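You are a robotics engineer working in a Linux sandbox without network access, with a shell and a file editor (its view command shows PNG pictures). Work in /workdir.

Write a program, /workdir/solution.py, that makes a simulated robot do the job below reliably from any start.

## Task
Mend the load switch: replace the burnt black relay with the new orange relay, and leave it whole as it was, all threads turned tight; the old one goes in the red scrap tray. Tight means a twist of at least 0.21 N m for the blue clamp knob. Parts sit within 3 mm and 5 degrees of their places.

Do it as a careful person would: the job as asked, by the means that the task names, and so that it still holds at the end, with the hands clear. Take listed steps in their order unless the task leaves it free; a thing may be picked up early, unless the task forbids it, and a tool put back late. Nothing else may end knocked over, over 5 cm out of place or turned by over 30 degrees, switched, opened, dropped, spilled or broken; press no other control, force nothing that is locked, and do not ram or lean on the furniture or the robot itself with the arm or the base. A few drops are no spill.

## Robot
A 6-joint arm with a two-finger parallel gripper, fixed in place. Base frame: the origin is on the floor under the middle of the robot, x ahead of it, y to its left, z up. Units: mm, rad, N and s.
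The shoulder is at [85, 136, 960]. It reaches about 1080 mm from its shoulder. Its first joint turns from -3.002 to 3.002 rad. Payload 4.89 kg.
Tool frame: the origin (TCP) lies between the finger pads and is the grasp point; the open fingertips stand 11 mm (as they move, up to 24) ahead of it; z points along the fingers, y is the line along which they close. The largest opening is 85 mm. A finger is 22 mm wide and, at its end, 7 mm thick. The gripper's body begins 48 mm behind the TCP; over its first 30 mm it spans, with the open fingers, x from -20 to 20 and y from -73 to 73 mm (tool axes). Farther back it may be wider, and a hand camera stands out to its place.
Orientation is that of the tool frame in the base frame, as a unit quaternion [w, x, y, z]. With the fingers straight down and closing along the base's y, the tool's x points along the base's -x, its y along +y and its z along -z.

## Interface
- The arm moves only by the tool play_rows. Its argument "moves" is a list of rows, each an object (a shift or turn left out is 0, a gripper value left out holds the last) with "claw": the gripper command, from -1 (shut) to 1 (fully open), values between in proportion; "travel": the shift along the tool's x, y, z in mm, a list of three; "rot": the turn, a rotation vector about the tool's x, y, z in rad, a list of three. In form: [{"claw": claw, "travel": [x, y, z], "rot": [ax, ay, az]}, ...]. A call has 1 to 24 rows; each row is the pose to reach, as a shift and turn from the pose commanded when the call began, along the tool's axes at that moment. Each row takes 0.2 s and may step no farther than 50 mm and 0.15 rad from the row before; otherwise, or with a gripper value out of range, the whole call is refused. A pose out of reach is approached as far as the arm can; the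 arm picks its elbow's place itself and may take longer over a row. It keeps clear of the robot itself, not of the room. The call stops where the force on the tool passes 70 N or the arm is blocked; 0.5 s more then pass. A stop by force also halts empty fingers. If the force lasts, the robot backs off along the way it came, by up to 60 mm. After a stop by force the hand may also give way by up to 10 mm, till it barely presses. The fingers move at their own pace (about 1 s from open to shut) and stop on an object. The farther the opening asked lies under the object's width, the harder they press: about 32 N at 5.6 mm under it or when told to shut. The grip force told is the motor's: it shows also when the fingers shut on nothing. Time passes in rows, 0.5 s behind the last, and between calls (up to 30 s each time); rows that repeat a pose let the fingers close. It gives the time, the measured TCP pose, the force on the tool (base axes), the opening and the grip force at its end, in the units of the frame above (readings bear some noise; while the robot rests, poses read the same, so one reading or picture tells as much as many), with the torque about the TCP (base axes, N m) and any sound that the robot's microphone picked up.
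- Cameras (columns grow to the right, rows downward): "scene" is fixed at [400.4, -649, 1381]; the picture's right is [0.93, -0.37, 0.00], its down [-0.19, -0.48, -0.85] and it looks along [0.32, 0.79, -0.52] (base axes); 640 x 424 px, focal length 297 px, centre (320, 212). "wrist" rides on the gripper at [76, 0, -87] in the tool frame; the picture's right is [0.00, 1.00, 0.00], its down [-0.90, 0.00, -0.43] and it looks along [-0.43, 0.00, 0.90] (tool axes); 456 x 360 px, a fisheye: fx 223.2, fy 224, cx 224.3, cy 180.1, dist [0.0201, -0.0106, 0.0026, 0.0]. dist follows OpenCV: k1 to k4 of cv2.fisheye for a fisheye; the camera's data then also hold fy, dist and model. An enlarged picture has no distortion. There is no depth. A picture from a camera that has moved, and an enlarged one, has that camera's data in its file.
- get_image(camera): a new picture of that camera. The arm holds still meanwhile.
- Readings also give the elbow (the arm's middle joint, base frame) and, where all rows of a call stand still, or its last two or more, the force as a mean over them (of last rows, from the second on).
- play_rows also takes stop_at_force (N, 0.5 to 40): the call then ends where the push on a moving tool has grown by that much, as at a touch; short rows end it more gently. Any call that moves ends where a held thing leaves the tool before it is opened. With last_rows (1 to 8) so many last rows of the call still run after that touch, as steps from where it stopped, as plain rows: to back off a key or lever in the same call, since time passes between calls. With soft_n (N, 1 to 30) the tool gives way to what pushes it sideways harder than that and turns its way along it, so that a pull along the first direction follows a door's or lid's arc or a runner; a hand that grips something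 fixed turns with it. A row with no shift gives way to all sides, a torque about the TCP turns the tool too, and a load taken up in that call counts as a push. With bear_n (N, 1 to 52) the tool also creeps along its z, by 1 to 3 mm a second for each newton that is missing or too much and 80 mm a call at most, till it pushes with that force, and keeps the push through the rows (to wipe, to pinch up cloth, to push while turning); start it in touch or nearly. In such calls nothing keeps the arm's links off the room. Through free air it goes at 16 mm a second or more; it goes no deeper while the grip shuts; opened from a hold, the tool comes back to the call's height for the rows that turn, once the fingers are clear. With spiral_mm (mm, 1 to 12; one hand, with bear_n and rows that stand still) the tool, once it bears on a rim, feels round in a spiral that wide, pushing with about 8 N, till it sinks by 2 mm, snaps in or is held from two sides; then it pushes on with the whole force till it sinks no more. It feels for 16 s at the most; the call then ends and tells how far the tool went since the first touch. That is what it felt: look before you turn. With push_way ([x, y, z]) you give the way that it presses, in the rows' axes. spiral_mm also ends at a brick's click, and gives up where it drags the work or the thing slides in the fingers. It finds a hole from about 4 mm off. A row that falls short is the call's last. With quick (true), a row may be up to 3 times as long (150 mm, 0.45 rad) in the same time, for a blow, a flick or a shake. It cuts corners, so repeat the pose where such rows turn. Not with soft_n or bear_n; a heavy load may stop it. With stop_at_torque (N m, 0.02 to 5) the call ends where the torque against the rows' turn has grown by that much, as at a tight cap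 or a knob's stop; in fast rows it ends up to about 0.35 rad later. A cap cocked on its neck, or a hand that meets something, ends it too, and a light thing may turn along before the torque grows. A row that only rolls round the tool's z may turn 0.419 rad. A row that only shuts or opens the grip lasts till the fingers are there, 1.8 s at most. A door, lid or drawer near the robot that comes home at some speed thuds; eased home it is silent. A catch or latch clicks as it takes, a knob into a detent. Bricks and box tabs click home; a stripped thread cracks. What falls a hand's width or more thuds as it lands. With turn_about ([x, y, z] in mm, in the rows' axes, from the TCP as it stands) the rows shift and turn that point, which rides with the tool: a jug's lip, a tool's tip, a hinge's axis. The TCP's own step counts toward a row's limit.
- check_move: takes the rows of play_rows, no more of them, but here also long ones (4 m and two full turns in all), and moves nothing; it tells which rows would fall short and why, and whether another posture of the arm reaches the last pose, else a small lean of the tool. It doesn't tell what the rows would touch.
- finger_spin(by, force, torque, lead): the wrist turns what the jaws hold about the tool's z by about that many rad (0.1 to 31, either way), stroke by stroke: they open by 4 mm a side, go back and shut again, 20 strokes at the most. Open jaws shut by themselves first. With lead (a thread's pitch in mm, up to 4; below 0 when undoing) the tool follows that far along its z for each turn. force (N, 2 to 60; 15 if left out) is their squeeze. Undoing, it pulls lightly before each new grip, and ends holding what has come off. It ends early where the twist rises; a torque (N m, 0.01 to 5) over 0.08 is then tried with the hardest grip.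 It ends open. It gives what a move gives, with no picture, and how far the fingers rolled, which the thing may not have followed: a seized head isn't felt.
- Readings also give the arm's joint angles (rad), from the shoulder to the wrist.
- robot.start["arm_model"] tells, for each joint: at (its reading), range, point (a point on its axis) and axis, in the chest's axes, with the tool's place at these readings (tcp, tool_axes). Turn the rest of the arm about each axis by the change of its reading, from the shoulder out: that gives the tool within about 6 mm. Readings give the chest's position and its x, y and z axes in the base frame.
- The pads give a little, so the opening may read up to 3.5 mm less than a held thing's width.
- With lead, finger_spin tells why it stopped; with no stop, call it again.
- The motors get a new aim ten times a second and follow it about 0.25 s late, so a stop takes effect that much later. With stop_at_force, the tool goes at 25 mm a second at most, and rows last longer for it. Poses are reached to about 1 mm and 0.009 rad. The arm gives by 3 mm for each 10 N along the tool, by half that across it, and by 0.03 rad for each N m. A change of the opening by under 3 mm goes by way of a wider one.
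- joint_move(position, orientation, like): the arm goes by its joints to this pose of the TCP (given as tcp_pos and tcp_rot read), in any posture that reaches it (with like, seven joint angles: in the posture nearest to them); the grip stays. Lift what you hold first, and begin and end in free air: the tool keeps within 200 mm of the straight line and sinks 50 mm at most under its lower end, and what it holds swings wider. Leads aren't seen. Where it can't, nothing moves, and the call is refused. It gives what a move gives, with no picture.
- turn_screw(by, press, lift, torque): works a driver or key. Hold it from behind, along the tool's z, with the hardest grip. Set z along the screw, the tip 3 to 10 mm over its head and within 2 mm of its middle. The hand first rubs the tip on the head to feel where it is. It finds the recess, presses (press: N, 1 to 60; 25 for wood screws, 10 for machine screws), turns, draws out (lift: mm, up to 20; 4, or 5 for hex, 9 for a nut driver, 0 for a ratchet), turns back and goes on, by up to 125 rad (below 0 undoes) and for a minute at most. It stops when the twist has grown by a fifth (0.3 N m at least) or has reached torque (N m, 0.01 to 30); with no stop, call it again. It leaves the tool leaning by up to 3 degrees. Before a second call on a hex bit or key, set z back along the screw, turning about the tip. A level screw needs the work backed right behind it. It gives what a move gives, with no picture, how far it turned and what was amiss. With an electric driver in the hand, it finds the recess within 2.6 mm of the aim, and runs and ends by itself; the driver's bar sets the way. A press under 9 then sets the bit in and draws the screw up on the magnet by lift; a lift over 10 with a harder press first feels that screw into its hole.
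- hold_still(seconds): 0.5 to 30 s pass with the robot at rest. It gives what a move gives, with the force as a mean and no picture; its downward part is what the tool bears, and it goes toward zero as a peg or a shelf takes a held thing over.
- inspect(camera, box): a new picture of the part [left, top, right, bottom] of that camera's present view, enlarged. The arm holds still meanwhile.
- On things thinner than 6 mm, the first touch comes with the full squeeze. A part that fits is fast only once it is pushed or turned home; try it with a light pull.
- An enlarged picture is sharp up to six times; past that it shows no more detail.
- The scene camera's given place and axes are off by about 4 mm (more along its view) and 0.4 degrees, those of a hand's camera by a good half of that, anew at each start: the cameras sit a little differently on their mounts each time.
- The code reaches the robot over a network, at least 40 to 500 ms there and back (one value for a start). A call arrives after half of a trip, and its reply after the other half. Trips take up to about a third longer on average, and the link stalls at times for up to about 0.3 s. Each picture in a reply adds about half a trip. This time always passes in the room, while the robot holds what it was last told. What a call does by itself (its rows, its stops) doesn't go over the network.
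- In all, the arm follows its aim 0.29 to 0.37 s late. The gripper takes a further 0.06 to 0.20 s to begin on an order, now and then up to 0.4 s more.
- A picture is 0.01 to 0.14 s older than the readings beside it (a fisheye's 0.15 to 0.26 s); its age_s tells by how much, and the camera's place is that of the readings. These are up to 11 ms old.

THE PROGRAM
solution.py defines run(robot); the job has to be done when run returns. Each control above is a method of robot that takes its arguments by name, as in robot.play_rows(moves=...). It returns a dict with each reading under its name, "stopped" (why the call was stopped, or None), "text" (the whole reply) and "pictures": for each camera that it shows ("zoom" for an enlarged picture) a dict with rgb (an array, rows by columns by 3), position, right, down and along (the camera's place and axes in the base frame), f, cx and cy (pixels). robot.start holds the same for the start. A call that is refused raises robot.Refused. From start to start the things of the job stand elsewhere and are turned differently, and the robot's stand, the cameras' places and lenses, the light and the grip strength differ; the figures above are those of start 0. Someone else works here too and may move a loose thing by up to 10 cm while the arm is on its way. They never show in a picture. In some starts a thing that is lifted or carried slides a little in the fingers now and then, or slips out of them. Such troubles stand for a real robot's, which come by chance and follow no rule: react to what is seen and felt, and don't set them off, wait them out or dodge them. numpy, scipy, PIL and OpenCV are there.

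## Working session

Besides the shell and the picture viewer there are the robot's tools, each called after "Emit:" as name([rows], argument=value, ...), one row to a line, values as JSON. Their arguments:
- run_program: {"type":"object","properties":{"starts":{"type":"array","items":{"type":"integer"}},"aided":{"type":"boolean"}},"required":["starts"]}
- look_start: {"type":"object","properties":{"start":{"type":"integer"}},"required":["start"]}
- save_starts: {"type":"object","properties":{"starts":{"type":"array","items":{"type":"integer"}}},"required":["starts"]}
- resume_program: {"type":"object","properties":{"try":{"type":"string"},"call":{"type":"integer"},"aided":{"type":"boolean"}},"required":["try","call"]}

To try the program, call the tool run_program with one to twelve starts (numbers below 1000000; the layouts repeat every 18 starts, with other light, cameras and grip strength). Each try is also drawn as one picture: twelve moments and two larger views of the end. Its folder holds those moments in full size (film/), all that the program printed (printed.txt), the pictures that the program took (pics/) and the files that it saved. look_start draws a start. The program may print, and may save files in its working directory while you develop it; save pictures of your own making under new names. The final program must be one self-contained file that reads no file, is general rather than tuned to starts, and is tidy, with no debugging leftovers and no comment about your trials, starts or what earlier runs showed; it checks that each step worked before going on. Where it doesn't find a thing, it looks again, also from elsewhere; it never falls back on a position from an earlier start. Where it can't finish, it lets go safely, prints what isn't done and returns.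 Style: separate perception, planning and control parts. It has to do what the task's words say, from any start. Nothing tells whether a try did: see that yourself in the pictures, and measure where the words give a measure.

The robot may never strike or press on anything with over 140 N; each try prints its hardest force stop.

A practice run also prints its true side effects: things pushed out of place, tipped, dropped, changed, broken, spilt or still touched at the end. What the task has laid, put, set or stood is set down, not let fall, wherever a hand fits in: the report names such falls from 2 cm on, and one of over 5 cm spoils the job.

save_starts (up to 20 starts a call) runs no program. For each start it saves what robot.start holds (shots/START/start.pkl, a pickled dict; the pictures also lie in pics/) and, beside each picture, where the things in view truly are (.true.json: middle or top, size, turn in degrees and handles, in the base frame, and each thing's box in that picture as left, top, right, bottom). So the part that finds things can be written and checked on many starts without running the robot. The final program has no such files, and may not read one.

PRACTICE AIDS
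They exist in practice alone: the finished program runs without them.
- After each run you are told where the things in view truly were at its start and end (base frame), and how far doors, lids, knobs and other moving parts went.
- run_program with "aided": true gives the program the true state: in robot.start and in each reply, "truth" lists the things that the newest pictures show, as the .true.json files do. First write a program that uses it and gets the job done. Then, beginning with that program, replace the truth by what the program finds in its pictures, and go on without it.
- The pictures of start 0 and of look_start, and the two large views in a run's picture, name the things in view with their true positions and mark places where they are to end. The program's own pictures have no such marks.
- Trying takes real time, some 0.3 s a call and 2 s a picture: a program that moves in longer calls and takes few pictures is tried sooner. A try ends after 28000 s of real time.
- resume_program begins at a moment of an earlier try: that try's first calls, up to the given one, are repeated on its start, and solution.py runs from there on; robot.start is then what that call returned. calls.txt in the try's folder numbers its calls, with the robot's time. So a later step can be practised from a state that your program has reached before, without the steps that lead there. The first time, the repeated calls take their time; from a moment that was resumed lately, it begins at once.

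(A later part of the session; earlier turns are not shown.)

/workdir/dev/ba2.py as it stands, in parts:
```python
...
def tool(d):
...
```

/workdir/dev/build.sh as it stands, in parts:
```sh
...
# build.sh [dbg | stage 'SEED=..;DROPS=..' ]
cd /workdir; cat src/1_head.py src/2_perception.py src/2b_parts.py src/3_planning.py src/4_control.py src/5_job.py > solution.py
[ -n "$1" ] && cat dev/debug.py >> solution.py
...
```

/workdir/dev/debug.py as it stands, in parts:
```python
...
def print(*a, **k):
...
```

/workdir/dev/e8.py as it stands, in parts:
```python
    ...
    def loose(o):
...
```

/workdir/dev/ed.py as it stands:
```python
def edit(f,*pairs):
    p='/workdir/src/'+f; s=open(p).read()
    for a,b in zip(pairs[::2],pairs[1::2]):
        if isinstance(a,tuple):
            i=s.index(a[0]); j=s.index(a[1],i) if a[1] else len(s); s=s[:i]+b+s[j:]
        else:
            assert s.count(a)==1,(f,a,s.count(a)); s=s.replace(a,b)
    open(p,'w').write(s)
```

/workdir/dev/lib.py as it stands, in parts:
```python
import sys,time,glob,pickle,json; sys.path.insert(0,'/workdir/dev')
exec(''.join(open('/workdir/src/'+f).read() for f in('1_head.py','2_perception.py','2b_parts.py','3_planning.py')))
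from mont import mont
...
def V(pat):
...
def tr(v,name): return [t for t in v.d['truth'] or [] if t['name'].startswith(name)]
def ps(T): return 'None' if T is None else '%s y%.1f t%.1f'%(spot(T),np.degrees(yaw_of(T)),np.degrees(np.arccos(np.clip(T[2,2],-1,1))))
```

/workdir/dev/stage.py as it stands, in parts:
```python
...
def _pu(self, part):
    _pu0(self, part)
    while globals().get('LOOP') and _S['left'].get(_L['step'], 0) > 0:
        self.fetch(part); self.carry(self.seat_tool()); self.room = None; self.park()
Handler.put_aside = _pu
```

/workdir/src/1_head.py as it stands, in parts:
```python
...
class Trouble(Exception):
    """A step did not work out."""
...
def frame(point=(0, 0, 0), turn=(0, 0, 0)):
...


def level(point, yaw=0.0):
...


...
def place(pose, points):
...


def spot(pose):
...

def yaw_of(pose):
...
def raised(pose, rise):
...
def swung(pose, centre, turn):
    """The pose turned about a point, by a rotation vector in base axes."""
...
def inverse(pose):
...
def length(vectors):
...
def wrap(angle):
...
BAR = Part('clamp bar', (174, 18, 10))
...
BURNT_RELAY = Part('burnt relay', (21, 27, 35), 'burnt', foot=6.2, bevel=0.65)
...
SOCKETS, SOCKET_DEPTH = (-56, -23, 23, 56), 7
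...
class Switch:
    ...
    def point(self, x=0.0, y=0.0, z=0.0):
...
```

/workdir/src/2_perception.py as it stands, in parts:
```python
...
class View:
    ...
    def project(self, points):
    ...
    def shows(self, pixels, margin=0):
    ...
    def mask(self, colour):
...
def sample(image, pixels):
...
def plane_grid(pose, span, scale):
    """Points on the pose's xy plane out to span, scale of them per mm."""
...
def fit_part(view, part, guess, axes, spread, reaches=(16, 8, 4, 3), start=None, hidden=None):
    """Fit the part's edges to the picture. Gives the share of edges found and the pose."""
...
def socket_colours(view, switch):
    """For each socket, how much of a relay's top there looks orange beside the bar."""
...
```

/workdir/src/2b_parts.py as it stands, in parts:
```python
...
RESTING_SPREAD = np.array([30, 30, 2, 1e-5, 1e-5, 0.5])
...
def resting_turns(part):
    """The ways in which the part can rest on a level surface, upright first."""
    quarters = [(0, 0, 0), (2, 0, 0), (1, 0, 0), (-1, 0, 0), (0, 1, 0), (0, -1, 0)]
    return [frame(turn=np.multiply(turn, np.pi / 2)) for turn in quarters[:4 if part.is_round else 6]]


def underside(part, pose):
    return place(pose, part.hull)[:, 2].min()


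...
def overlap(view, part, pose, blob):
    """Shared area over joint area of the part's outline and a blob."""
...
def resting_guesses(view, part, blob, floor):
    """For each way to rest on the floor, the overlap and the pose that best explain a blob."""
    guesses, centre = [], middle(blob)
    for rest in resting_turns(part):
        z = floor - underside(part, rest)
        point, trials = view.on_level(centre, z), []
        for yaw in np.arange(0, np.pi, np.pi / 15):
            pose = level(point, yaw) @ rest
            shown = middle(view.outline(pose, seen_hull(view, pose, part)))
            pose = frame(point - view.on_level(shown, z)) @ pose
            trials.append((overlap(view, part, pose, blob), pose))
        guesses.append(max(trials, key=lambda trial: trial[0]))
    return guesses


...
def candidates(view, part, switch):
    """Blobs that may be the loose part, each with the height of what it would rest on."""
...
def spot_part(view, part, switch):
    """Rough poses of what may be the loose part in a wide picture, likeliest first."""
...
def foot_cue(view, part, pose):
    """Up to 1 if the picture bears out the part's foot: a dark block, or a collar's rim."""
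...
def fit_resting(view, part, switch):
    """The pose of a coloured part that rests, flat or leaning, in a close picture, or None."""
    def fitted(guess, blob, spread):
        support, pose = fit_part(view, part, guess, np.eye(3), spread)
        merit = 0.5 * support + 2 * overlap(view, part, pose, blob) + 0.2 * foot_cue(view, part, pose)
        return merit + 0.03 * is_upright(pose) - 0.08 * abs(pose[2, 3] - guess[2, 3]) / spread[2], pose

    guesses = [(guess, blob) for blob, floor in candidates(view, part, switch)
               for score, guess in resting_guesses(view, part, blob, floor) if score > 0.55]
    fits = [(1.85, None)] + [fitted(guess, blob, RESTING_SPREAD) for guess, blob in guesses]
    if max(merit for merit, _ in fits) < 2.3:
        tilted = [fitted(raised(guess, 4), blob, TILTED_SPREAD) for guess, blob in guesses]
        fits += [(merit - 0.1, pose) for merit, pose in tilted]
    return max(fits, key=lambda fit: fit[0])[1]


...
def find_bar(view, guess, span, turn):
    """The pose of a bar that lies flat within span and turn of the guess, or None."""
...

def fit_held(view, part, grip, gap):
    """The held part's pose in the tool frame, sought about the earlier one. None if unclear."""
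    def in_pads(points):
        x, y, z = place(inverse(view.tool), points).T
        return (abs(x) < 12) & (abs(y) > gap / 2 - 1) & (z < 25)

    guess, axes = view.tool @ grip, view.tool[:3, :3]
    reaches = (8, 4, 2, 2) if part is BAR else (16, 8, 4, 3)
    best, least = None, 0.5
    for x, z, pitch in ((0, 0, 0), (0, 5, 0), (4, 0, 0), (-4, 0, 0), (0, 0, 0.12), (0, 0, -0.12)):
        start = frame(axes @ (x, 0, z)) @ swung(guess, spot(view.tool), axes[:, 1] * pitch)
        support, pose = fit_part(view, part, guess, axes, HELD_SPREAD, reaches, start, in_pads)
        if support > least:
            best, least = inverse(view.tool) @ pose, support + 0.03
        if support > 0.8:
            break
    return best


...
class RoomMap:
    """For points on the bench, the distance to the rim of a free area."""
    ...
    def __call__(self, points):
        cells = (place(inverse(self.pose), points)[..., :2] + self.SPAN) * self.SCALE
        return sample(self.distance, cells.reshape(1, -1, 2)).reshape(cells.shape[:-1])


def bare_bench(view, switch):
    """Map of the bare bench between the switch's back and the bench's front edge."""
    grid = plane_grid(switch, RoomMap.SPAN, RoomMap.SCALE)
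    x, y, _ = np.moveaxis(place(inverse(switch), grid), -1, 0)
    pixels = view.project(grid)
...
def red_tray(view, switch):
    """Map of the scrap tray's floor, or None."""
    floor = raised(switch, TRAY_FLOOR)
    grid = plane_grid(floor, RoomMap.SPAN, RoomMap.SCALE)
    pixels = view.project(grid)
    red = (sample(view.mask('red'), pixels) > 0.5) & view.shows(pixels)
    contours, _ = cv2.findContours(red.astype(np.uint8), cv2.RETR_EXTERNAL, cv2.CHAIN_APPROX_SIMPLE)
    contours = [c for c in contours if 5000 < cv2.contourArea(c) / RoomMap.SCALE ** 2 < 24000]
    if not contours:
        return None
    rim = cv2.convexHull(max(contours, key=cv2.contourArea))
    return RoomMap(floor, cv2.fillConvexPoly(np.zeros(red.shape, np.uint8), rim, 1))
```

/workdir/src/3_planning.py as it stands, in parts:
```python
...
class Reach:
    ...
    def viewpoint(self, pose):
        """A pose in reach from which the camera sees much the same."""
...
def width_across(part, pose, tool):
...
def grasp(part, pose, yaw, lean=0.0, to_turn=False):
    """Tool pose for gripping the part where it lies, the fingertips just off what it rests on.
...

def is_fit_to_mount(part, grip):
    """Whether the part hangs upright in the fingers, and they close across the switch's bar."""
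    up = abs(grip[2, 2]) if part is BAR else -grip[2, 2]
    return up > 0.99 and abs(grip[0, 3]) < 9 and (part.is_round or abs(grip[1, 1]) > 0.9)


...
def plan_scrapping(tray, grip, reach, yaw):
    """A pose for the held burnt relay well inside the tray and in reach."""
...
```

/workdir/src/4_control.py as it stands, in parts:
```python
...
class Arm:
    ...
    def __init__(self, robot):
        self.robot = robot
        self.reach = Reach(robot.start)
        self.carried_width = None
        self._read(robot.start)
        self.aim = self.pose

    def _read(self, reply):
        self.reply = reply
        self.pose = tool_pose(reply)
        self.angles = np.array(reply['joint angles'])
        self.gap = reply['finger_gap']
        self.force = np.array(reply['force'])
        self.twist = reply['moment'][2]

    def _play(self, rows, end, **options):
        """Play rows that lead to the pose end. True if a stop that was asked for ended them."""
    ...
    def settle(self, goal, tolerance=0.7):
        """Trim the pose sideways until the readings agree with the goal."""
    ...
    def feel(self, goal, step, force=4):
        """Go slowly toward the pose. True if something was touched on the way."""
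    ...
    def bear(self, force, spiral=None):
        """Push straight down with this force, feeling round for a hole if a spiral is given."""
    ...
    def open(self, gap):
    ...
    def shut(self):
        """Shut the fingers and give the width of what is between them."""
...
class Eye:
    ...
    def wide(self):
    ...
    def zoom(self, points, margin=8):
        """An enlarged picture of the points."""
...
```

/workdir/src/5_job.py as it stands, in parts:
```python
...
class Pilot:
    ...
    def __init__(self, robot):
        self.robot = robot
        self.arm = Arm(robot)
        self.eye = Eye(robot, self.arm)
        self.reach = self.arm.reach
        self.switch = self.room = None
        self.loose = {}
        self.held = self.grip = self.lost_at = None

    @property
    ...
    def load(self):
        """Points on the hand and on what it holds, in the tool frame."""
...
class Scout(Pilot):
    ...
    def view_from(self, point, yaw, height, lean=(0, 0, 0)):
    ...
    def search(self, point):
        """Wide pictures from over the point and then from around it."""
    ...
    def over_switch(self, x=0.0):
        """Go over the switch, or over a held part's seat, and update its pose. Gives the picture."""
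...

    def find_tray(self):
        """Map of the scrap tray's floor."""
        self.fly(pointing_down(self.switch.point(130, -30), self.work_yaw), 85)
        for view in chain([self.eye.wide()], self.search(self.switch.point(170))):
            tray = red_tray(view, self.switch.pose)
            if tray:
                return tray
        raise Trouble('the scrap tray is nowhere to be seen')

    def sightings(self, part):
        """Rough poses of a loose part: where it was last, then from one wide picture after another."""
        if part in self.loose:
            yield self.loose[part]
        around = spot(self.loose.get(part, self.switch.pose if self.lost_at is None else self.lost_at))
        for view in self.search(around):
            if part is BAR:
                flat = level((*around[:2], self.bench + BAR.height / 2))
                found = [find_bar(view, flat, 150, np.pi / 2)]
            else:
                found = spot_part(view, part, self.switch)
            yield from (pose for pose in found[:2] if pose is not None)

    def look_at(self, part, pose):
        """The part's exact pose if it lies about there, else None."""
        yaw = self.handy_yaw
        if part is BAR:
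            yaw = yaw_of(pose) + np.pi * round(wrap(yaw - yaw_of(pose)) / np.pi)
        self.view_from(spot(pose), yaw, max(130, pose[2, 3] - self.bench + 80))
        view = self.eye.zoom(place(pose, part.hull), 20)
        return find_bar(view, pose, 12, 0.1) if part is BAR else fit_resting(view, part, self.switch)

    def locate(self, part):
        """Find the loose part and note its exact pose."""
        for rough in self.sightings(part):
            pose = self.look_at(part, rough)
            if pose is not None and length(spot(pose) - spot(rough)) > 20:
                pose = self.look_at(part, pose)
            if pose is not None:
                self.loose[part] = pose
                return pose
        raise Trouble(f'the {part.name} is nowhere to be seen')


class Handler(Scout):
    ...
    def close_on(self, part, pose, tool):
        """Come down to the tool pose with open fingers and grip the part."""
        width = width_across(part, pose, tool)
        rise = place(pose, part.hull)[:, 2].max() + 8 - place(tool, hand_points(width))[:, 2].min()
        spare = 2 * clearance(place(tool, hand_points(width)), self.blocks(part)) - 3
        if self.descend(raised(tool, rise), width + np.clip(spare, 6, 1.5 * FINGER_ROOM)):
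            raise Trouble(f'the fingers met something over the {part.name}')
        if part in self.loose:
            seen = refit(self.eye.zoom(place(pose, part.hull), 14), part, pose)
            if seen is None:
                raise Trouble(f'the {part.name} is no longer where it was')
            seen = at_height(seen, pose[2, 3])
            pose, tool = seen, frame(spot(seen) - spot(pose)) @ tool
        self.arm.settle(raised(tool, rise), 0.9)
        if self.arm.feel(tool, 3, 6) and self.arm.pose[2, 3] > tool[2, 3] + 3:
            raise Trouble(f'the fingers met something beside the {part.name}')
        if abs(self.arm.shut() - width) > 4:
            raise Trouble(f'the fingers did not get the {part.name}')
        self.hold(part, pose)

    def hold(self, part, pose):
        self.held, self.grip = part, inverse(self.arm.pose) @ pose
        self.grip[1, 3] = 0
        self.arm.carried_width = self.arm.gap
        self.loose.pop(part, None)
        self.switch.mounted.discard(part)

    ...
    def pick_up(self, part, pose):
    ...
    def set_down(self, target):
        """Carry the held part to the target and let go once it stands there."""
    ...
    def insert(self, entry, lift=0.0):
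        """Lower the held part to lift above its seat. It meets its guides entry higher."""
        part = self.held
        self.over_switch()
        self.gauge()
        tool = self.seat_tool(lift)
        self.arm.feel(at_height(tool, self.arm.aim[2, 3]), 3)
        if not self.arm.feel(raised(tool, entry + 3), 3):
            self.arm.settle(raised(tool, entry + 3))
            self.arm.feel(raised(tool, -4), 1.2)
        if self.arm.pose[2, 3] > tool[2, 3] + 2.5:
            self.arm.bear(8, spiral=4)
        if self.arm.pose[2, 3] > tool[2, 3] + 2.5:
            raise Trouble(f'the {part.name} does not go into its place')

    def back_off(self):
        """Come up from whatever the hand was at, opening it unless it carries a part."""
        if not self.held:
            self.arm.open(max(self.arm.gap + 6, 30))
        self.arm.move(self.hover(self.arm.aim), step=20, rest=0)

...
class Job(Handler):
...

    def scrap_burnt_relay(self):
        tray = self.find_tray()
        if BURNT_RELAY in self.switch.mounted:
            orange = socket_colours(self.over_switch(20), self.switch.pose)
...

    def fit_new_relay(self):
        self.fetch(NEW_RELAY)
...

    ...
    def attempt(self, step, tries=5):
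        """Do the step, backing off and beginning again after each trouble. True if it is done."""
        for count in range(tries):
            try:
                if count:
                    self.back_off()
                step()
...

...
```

View /workdir/pics/m.png

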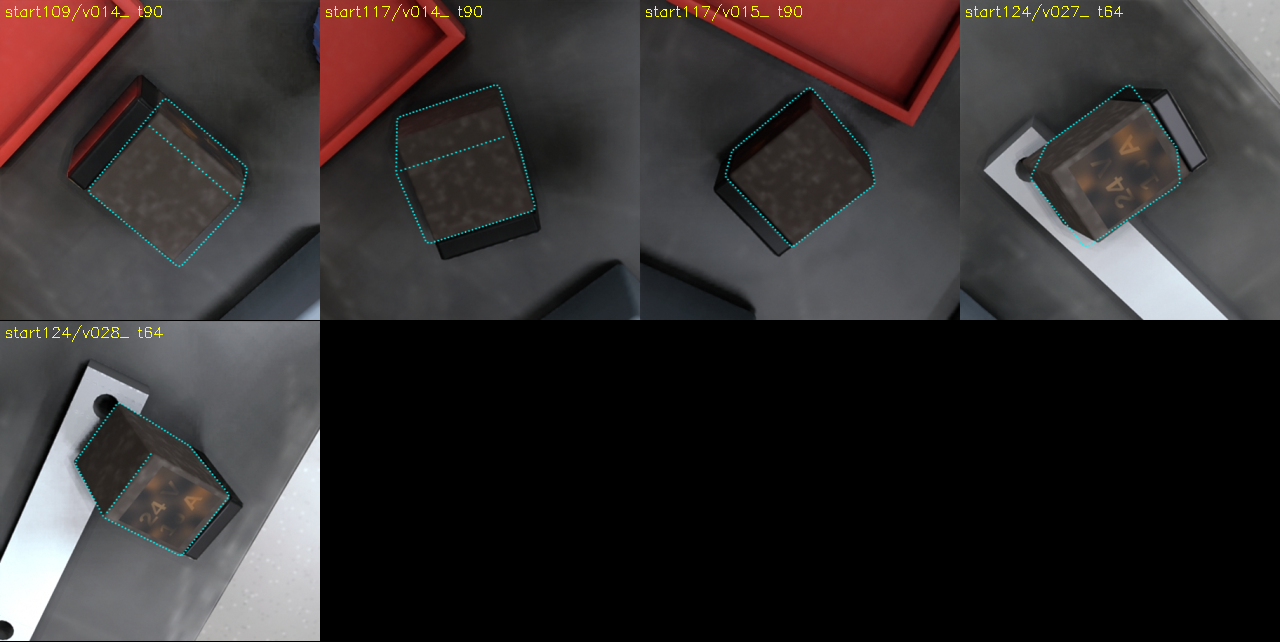

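```bash
cd /workdir && python3 - <<'E'
exec(open('dev/ed.py').read())
edit('2b_parts.py',
('    """The ways in which the part can rest',"def underside"),
'''    """The ways in which the part can rest on a level surface, but for a quarter turn about z."""
    quarters = [(0, 0, 0), (2, 0, 0), (1, 0, 0), (-1, 0, 0), (0, 1, 0), (0, -1, 0)]
    return [level((0, 0, 0), yaw) @ frame(turn=np.multiply(turn, np.pi / 2))
            for turn in quarters[:4 if part.is_round else 6]
            for yaw in (0, np.pi / 2)[:1 if part.is_round and turn[0] % 2 == 0 else 2]]


''',
"np.arange(0, np.pi, np.pi / 15)","np.arange(0, np.pi / 2, np.pi / 16)")
E
cat > /tmp/a.py <<'E'
exec(open('dev/lib.py').read())
part=BURNT_RELAY
for v in V('020_*/v*staged'):
    t=tr(v,'burnt')
    if not t or t[0]['centre'][2]<700: continue
    t=t[0]; print(v.name,t['centre'],t['yaw'],t['tilt']); R=[]
    for blob,floor in candidates(v,part,v.sw):
        for sc,g in resting_guesses(v,part,blob,floor):
            if sc>0.55:
                s,P=fit_part(v,part,g,np.eye(3),RESTING_SPREAD); o=overlap(v,part,P,blob); f=foot_cue(v,part,P)
                R.append((0.5*s+2*o+0.2*f-0.04*abs(P[2,3]-g[2,3]),'   s%.2f o%.2f f%.2f dz%.1f'%(s,o,f,P[2,3]-g[2,3]),ps(P),P[:2,2]))
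    for r in sorted(R,key=lambda r:-r[0])[:4]: print('%.2f'%r[0],*r[1:])
E
python3 /tmp/a.py
```

```text
020_start109/v014_staged [705.0, 399.0, 810.0] 165.0 90
2.27    s0.65 o0.96 f1.00 dz-4.5 [703.96 400.62 806.84] y162.8 t90.0 [-0.72  0.69]
2.02    s0.58 o0.94 f0.00 dz-3.6 [699.81 404.38 807.67] y-78.4 t90.0 [ 0.72 -0.69]
2.02    s0.53 o0.83 f0.50 dz-0.5 [703.19 396.49 817.85] y47.3 t0.0 [0. 0.]
1.87    s0.49 o0.80 f0.50 dz-2.0 [699.29 397.38 816.34] y137.4 t0.0 [ 0. -0.]
020_start109/v015_staged [705.0, 399.0, 810.0] 165.0 90
2.04    s0.72 o0.81 f0.65 dz-1.9 [704.21 399.05 809.42] y-112.4 t90.0 [-0.73  0.68]
1.93    s0.69 o0.83 f0.00 dz-1.9 [699.87 403.06 809.36] y51.3 t90.0 [ 0.73 -0.68]
1.88    s0.49 o0.83 f0.33 dz-2.3 [703.79 404.77 808.96] y37.1 t90.0 [-0.68 -0.73]
1.83    s0.50 o0.76 f0.50 dz1.2 [709.31 399.07 819.54] y47.2 t0.0 [0. 0.]
020_start117/v014_staged [598.0, 499.0, 810.0] 114.0 90
2.00    s0.79 o0.78 f0.98 dz-3.9 [597.6  500.33 808.09] y-161.5 t90.0 [ 0.39 -0.92]
1.73    s0.47 o0.85 f0.59 dz7.9 [597.1  492.42 819.92] y-32.4 t90.0 [0.91 0.4 ]
1.71    s0.17 o0.74 f1.00 dz1.6 [602.62 491.54 813.59] y33.4 t90.0 [-0.54  0.84]
1.67    s0.16 o0.78 f0.50 dz1.9 [601.02 492.45 820.96] y121.7 t0.0 [-0.  0.]
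020_start117/v015_staged [598.0, 499.0, 810.0] 114.0 90
2.26    s0.64 o0.95 f0.76 dz2.8 [599.17 498.99 814.83] y59.5 t90.0 [ 0.39 -0.92]
2.04    s0.56 o0.88 f0.00 dz-0.2 [600.48 493.18 811.78] y-140.7 t90.0 [-0.39  0.92]
1.84    s0.58 o0.83 f0.50 dz-5.3 [599.87 495.09 813.71] y23.0 t0.0 [-0. -0.]
1.80    s0.69 o0.79 f0.38 dz-5.0 [595.56 498.13 810.04] y23.2 t90.0 [ 0.39 -0.92]
020_start124/v027_staged [516.0, 472.0, 820.0] 123.0 64
1.94    s0.39 o0.91 f0.00 dz2.0 [519.67 475.95 816.64] y130.0 t90.0 [-0.77 -0.64]
1.91    s0.35 o0.88 f0.50 dz-3.1 [517.36 472.94 815.58] y132.6 t0.0 [ 0. -0.]
1.83    s0.38 o0.87 f0.00 dz2.5 [515.1  471.96 817.18] y129.2 t90.0 [0.77 0.63]
1.81    s0.28 o0.85 f0.00 dz0.8 [520.36 476.74 812.45] y28.0 t90.0 [-0.74 -0.67]
020_start124/v028_staged [516.0, 472.0, 820.0] 123.0 64
1.84    s0.31 o0.79 f0.50 dz0.0 [519.97 473.7  818.67] y132.5 t0.0 [ 0. -0.]
1.73    s0.38 o0.79 f0.65 dz-4.3 [509.46 471.64 810.39] y123.2 t90.0 [0.84 0.55]
1.65    s0.23 o0.72 f1.00 dz-2.7 [514.73 475.26 808.91] y-62.4 t90.0 [-0.69 -0.72]
1.61    s0.29 o0.80 f0.05 dz3.5 [521.89 477.33 818.16] y128.8 t90.0 [-0.78 -0.63]
```

```bash
cd /workdir && python3 - <<'E'
import pickle,glob,re
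L=[]
for f in sorted(glob.glob('runs/0[12][0-9]_*/states.bin')):
    s=pickle.load(open(f,'rb'))['states']; e=s[max(s)]
    if e['step']=='tighten_knob': L.append(round(e['lift'],2))
print('lift at tight',L)
E
for d in runs/019_start1[01]* runs/021*; do sed -n '/== fit_new/,/== fit_bar/p' $d/log.txt | grep -A9 'fit_held' | tail -9 | grep 'TOUCH\|bear n6' | sed -e 's/.*\(feel\|bear\|follow\) n[0-9]* \[[^]]* \([0-9.]*\) *\] y[-0-9]* e \[[^]]* \([-0-9.]*\) *\].* g [0-9.]* \([a-z]*\).*/\1 z\2 e\3 \4;/' | paste -sd' '; done
```

```text
lift at tight [np.float64(-0.25), np.float64(-0.28), np.float64(-0.88), np.float64(-0.34), np.float64(-0.27), np.float64(-0.33), np.float64(-0.33), np.float64(-0.24), np.float64(-0.33), np.float64(-0.31), np.float64(-0.35), np.float64(-0.31), np.float64(-0.36), np.float64(-0.33)]
feel z75.6 e-6.9 ; bear z e3.6 snap; bear z e0. ;
feel z72.3 e-2.7 snap; bear z72.3 e ;
feel z74.1 e-6.8 ; bear z70.4 e3.7 snap; bear z70.4 e ;
feel z68.7 e-4.8 snap; bear z68.6 e0.1 ;
feel z74.1 e-5.9 snap; bear z74.1 e ;
feel z75.7 e-6.2 ; bear z e3.7 snap;
feel z70.1 e-2.8 snap; bear z e0.1 ;
feel z73.4 e ; bear z69.8 e3.6 snap; bear z69.8 e ;
feel z e-7.2 ; bear z71.5 e4.6 snap; bear z71.5 e0. ;
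follow z69.5 e-2.8 snap; bear z69.5 e ;
follow z75.7 e-3.4 snap; bear z75.7 e0. ;
follow z73.8 e-6.6 ; bear z70.2 e3.6 snap; bear z70.2 e-0. ;
```

```bash
cd /workdir && python3 - <<'E'
exec(open('dev/ed.py').read())
edit('2b_parts.py',
"(merit - 0.1, pose)","(merit - 0.15, pose)",
'''        return sample(self.distance, cells.reshape(1, -1, 2)).reshape(cells.shape[:-1])
''','''        return sample(self.distance, cells.reshape(1, -1, 2)).reshape(cells.shape[:-1])

    @property
    def middle(self):
        rows, columns = np.nonzero(self.distance)
        return place(self.pose, (*(np.array([columns.mean(), rows.mean()]) / self.SCALE - self.SPAN), 0))
''',
'''    return RoomMap(floor, cv2.fillConvexPoly(np.zeros(red.shape, np.uint8), rim, 1))
''','''    return RoomMap(floor, cv2.fillConvexPoly(np.zeros(red.shape, np.uint8), rim, 1))


def holds_scrap(view, tray):
    """Whether something dark of a relay's size lies well inside the tray."""
    points = plane_grid(level(tray.middle + (0, 0, 15)), 90, 1)
    pixels = view.project(points)
    inside = (tray(points) > 10) & view.shows(pixels)
    brightness = sample(view.rgb, pixels).max(2)
    dark = (sample(view.mask('red') + view.mask('blue'), pixels) < 0.5) & inside
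    return (dark & (brightness < 0.75 * np.median(brightness[inside]))).sum() > 300
''')
edit('3_planning.py',
'''def is_fit_to_mount(''','''def squeezed(part, grip):
    """The part's pose in the tool frame once the pads have centred and squared it."""
    across = grip[1, :3]
    if part.is_round and abs(across[2]) < 0.7:
        face = across * (1, 1, 0)
    else:
        face = across * (abs(across) == abs(across).max())
    grip = swung(grip, spot(grip), np.cross(grip[:3, :3] @ face / length(face), (0, 1, 0)))
    return frame((0, -grip[1, 3], 0)) @ grip


def is_fit_to_mount(''')
edit('4_control.py',
"        self.carried_width = None\n        self._read","        self.carried_width = None\n        self.sounds = ''\n        self._read",
"        self.twist = reply['moment'][2]\n","        self.twist = reply['moment'][2]\n        self.sounds += str(reply.get('heard') or '')\n")
edit('5_job.py',
"self.switch = self.room = None","self.switch = self.room = self.tray = None",
("    def find_tray(self):","    def locate("),
'''    def find_tray(self):
        """Map the scrap tray from over it. True if the burnt relay lies in it."""
        rough = (red_tray(view, self.switch.pose) for view in self.search(self.switch.point()))
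        for tray in filter(None, chain([self.tray], rough)):
            self.view_from(tray.middle, self.work_yaw, 140)
            view = self.eye.wide()
            self.tray = red_tray(view, self.switch.pose)
            if self.tray:
                return holds_scrap(view, self.tray)
        raise Trouble('the scrap tray is nowhere to be seen')

    def sightings(self, part):
        """Rough poses of a loose part: where it was last, then from one wide picture after another."""
        if part in self.loose:
            yield self.loose[part]
        around = spot(self.loose.get(part, self.switch.pose if self.lost_at is None else self.lost_at))
        for view in self.search(around):
            found = spot_bar(view, around, self.switch) if part is BAR else spot_part(view, part, self.switch)
            yield from found[:2]

    def look_at(self, part, pose):
        """The part's exact pose if it lies about there, else None. Troubles vary the viewpoint."""
        yaw = self.handy_yaw + (0, 0, 1.3, -1.3)[self.misses % 4]
        if part is BAR:
            yaw = yaw_of(pose) + np.pi * round(wrap(yaw - yaw_of(pose)) / np.pi)
        self.view_from(spot(pose), yaw, max(130, pose[2, 3] - self.bench + 80))
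        view = self.eye.zoom(place(pose, part.hull), 20)
        pose = find_bar(view, pose, 12, 0.1) if part is BAR else fit_resting(view, part, self.switch)
        self.misses += pose is None
        return pose

''',
"        self.loose = {}\n","        self.loose = {}\n        self.misses = 0\n",
"""        if abs(self.arm.shut() - width) > 4:
""","""        width = width_across(part, squeezed(part, inverse(tool) @ pose), np.eye(4))
        if abs(self.arm.shut() - width) > (10 if part is BURNT_RELAY else 4):
""",
"""        self.held, self.grip = part, inverse(self.arm.pose) @ pose
        self.grip[1, 3] = 0
""","""        self.held, self.grip = part, squeezed(part, inverse(self.arm.pose) @ pose)
""",
("        if not self.arm.feel(raised(tool, entry + 3), 3):","    def back_off"),
'''        self.arm.sounds = ''

        def is_home():
            return self.arm.pose[2, 3] < tool[2, 3] + 2.5 or 'snap' in self.arm.sounds

        if not self.arm.feel(raised(tool, entry + 3), 3):
            self.arm.settle(raised(tool, entry + 3))
            self.arm.feel(raised(tool, -4), 1.2)
        if not is_home():
            self.arm.bear(8, spiral=4)
        if not is_home():
            raise Trouble(f'the {part.name} does not go into its place')

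''',
("    def scrap_burnt_relay(self):","    def fit_new_relay"),
'''    def pull_burnt_relay(self):
        orange = socket_colours(self.over_switch(20), self.switch.pose)
        if (orange < 0.5 * orange.max()).sum() != 1:
            raise Trouble('the burnt relay cannot be told from the others')
        self.switch.socket = SOCKETS[orange.argmin()]
        seat = self.switch.seat(BURNT_RELAY)
        self.close_on(BURNT_RELAY, seat, grasp(BURNT_RELAY, seat, self.work_yaw))
        if self.arm.feel(raised(self.arm.aim, 15), 2, 25):
            raise Trouble('the burnt relay sticks in its socket')

    def scrap_burnt_relay(self):
        for _ in range(3):
            is_filled = self.find_tray()
            if BURNT_RELAY in self.switch.mounted:
                self.pull_burnt_relay()
            elif not self.held and is_filled:
                return
            elif not self.held:
                self.pick_up(BURNT_RELAY, self.locate(BURNT_RELAY))
            self.set_down(plan_scrapping(self.tray, self.grip, self.reach, self.work_yaw))
        raise Trouble('the burnt relay does not come to lie in the tray')

''',
"""        for count in range(tries):
            try:
""","""        for count in range(tries):
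            self.misses = count
            try:
""")
edit('2b_parts.py',
"def fit_held(",'''def spot_bar(view, around, switch):
    found = find_bar(view, level((*around[:2], switch.bench + BAR.height / 2)), 150, np.pi / 2)
    return [] if found is None else [found]


def fit_held(''')
E
sed -i 's/self.fetch(part); self.carry/self.fetch(part); self.carry/' dev/stage.py
dev/build.sh stage "DROPS=dict(remove_bar=8); P_DROP=1.0; LOOP=True; TRIES=12; UNTIL='scrap_burnt_relay'"
```

```text
1862 solution.py
```

Emit:
run_program(starts=[128,114,117], aided=true)

```text
start 128: the program ran to its end; ended at 804 s after 338 calls; force stops 0; side effects: none; picture: runs/023_start128/film.png
truly, at the start (base frame, mm): clamp bar middle [668.0, 485.0, 874.0], turned -45.0 degrees; orange relay middle [628.0, 524.0, 852.0], turned -45.0 degrees; orange relay middle [652.0, 501.0, 852.0], turned -45.0 degrees; orange relay middle [458.0, 575.0, 817.0], turned 54.0 degrees; orange relay middle [708.0, 445.0, 852.0], turned -45.0 degrees; blue clamp knob middle [668.0, 485.0, 887.0], turned -45.0 degrees; burnt black relay middle [684.0, 468.0, 852.0], turned -45.0 degrees; red scrap tray top [831.0, 322.0, 804.0], turned -45.0 degrees; red scrap tray middle [831.0, 322.0, 805.0], turned -45.0 degrees
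truly, at the end (base frame, mm): clamp bar middle [669.0, 485.0, 874.0], turned -87.0 degrees; orange relay middle [628.0, 524.0, 852.0], turned -45.0 degrees; orange relay middle [652.0, 501.0, 852.0], turned -45.0 degrees; orange relay middle [458.0, 575.0, 817.0], turned 54.0 degrees; orange relay middle [708.0, 445.0, 853.0], turned -45.0 degrees; blue clamp knob middle [685.0, 331.0, 808.0], turned 23.0 degrees; burnt black relay middle [684.0, 468.0, 852.0], turned -45.0 degrees; red scrap tray top [831.0, 322.0, 804.0], turned -45.0 degrees; load switch middle [668.0, 485.0, 845.0], turned -45.0 degrees; spare radio module with the yellow sticker middle [716.0, 625.0, 807.0], turned -48.0 degrees; spare radio module with the orange sticker middle [751.0, 656.0, 807.0], turned -44.0 degrees; black module tray middle [749.0, 658.0, 804.0], turned -45.0 degrees; coin cell tester middle [862.0, 538.0, 811.0], turned -45.0 degrees; blue spares tray middle [512.0, 640.0, 805.0], turned -45.0 degrees; red scrap tray middle [831.0, 322.0, 805.0], turned -45.0 degrees; spare radio module with the blue sticker middle [787.0, 687.0, 807.0], turned -40.0 degrees
truly, parts that move: tester contact arm turns from -40 (shut) to 0 (open) degrees: -40 at the start, -40 to -40 on the way, -40 at the end; START key slides from 0 (shut) to 2 (open) mm: -0 at the start, -0 to -0 on the way, -0 at the end; jig turn catch turns from 0 (shut) to 90 (open) degrees: 90 at the start, 90 to 90 on the way, 90 at the end; jig clamp turns from 0 (shut) to 105 (open) degrees: 105 at the start, 105 to 105 on the way, 105 at the end
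remove bar: the part slipped out of the fingers
DROP clamp bar [([1.0, -38.0, 38.0], -1.0, 0)]
remove bar: the part slipped out of the fingers
DROP clamp bar [([0.0, 1.0, 73.0], -42.0, 0)]
remove bar: the clamp bar is nowhere to be seen
remove bar: the clamp bar is nowhere to be seen
remove bar: the clamp bar is nowhere to be seen
remove bar: the clamp bar is nowhere to be seen
remove bar: the clamp bar is nowhere to be seen
remove bar: the clamp bar is nowhere to be seen
remove bar: the clamp bar is nowhere to be seen
remove bar: the clamp bar is nowhere to be seen
remove bar: the clamp bar is nowhere to be seen
remove bar: the clamp bar is nowhere to be seen
Not done: remove bar, scrap burnt relay, fit new relay, fit bar, fit knob, tighten knob
END t 803.9 calls 338 pics 122

start 114: the program ran to its end; ended at 429 s after 226 calls; force stops 0; side effects: none; picture: runs/023_start114/film.png
truly, at the start (base frame, mm): clamp bar middle [633.0, 520.0, 874.0], turned -45.0 degrees; orange relay middle [593.0, 559.0, 852.0], turned -45.0 degrees; orange relay middle [617.0, 536.0, 852.0], turned -45.0 degrees; orange relay middle [485.0, 555.0, 817.0], turned 93.0 degrees; orange relay middle [672.0, 480.0, 852.0], turned -45.0 degrees; blue clamp knob middle [633.0, 520.0, 887.0], turned -45.0 degrees; burnt black relay middle [649.0, 503.0, 852.0], turned -45.0 degrees; red scrap tray top [795.0, 357.0, 804.0], turned -45.0 degrees
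truly, at the end (base frame, mm): clamp bar middle [580.0, 476.0, 805.0], turned -47.0 degrees; orange relay middle [593.0, 559.0, 852.0], turned -45.0 degrees; orange relay middle [617.0, 536.0, 852.0], turned -45.0 degrees; orange relay middle [485.0, 555.0, 817.0], turned 93.0 degrees; orange relay middle [672.0, 480.0, 852.0], turned -45.0 degrees; blue clamp knob middle [655.0, 362.0, 808.0], turned 23.0 degrees; burnt black relay middle [649.0, 503.0, 852.0], turned -45.0 degrees; red scrap tray top [795.0, 357.0, 804.0], turned -45.0 degrees; load switch middle [633.0, 520.0, 845.0], turned -45.0 degrees; spare radio module with the yellow sticker middle [681.0, 660.0, 807.0], turned -48.0 degrees; spare radio module with the orange sticker middle [716.0, 691.0, 807.0], turned -44.0 degrees; black module tray middle [714.0, 693.0, 804.0], turned -45.0 degrees; coin cell tester middle [827.0, 573.0, 811.0], turned -45.0 degrees; blue spares tray middle [477.0, 675.0, 805.0], turned -45.0 degrees; red scrap tray middle [795.0, 357.0, 805.0], turned -45.0 degrees; spare radio module with the blue sticker middle [752.0, 722.0, 807.0], turned -40.0 degrees
truly, parts that move: tester contact arm turns from -40 (shut) to 0 (open) degrees: -40 at the start, -40 to -40 on the way, -40 at the end
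remove bar: the part slipped out of the fingers
DROP clamp bar [([-6.0, -98.0, 5.0], -2.0, 0)]
remove bar: the part slipped out of the fingers
DROP clamp bar [([-5.0, -95.0, 5.0], -2.0, 0)]
remove bar: the part slipped out of the fingers
DROP clamp bar [([25.0, -77.0, 28.0], -30.0, 155)]
remove bar: the clamp bar is no longer where it was
remove bar: the part slipped out of the fingers
DROP clamp bar [([-7.0, -68.0, 5.0], -2.0, 180)]
remove bar: the fingers cannot get at the clamp bar
remove bar: the fingers cannot get at the clamp bar
remove bar: the fingers cannot get at the clamp bar
remove bar: the fingers cannot get at the clamp bar
remove bar: the fingers cannot get at the clamp bar
remove bar: the fingers cannot get at the clamp bar
remove bar: the fingers cannot get at the clamp bar
Not done: remove bar, scrap burnt relay, fit new relay, fit bar, fit knob, tighten knob
END t 428.6 calls 226 pics 55

start 117: the program ran to its end; ended at 573 s after 276 calls; force stops 0; side effects: none; picture: runs/023_start117/film.png
truly, at the start (base frame, mm): clamp bar middle [527.0, 626.0, 874.0], turned -45.0 degrees; orange relay middle [487.0, 665.0, 852.0], turned -45.0 degrees; orange relay middle [511.0, 642.0, 852.0], turned -45.0 degrees; orange relay middle [388.0, 620.0, 817.0], turned -115.0 degrees; orange relay middle [566.0, 586.0, 852.0], turned -45.0 degrees; blue clamp knob middle [527.0, 626.0, 887.0], turned -45.0 degrees; burnt black relay middle [543.0, 610.0, 852.0], turned -45.0 degrees; red scrap tray top [689.0, 463.0, 804.0], turned -45.0 degrees; load switch middle [527.0, 626.0, 845.0], turned -45.0 degrees; red scrap tray middle [689.0, 463.0, 805.0], turned -45.0 degrees
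truly, at the end (base frame, mm): clamp bar middle [483.0, 566.0, 805.0], turned -48.0 degrees; orange relay middle [487.0, 665.0, 853.0], turned -46.0 degrees; orange relay middle [510.0, 642.0, 852.0], turned -45.0 degrees; orange relay middle [388.0, 620.0, 817.0], turned -115.0 degrees; orange relay middle [566.0, 586.0, 852.0], turned -45.0 degrees; blue clamp knob middle [568.0, 431.0, 808.0], turned -10.0 degrees; burnt black relay middle [543.0, 610.0, 852.0], turned -45.0 degrees; red scrap tray top [689.0, 463.0, 804.0], turned -45.0 degrees; load switch middle [527.0, 626.0, 845.0], turned -45.0 degrees; spare radio module with the yellow sticker middle [575.0, 766.0, 807.0], turned -48.0 degrees; red scrap tray middle [689.0, 463.0, 805.0], turned -45.0 degrees; blue spares tray middle [371.0, 781.0, 805.0], turned -45.0 degrees; tester contact arm middle [711.0, 702.0, 834.0], turned to -40.0 degrees (shut -40.0, open 0.0); coin cell tester middle [721.0, 679.0, 811.0], turned -45.0 degrees; spare radio module with the orange sticker middle [610.0, 797.0, 807.0], turned -44.0 degrees; black module tray middle [608.0, 799.0, 804.0], turned -45.0 degrees
truly, parts that move: tester contact arm turns from -40 (shut) to 0 (open) degrees: -40 at the start, -40 to -40 on the way, -40 at the end; START key slides from 0 (shut) to 2 (open) mm: -0 at the start, -0 to -0 on the way, -0 at the end
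remove bar: the part slipped out of the fingers
DROP clamp bar [([28.0, -118.0, 4.0], 1.0, 0)]
remove bar: the clamp bar is no longer where it was
remove bar: the part slipped out of the fingers
DROP clamp bar [([31.0, -96.0, 4.0], 1.0, 0)]
remove bar: the part slipped out of the fingers
DROP clamp bar [([0.0, -38.0, 38.0], 0.0, 0)]
remove bar: the part slipped out of the fingers
DROP clamp bar [([18.0, -91.0, 4.0], 0.0, 0)]
remove bar: the part slipped out of the fingers
DROP clamp bar [([7.0, -40.0, 38.0], 6.0, 180)]
remove bar: the part slipped out of the fingers
DROP clamp bar [([25.0, -112.0, 4.0], 2.0, 180)]
remove bar: the part slipped out of the fingers
DROP clamp bar [([18.0, -88.0, 4.0], 0.0, 180)]
remove bar: the part slipped out of the fingers
DROP clamp bar [([12.0, -73.0, 4.0], -3.0, 180)]

END t 572.9 calls 276 pics 71
```

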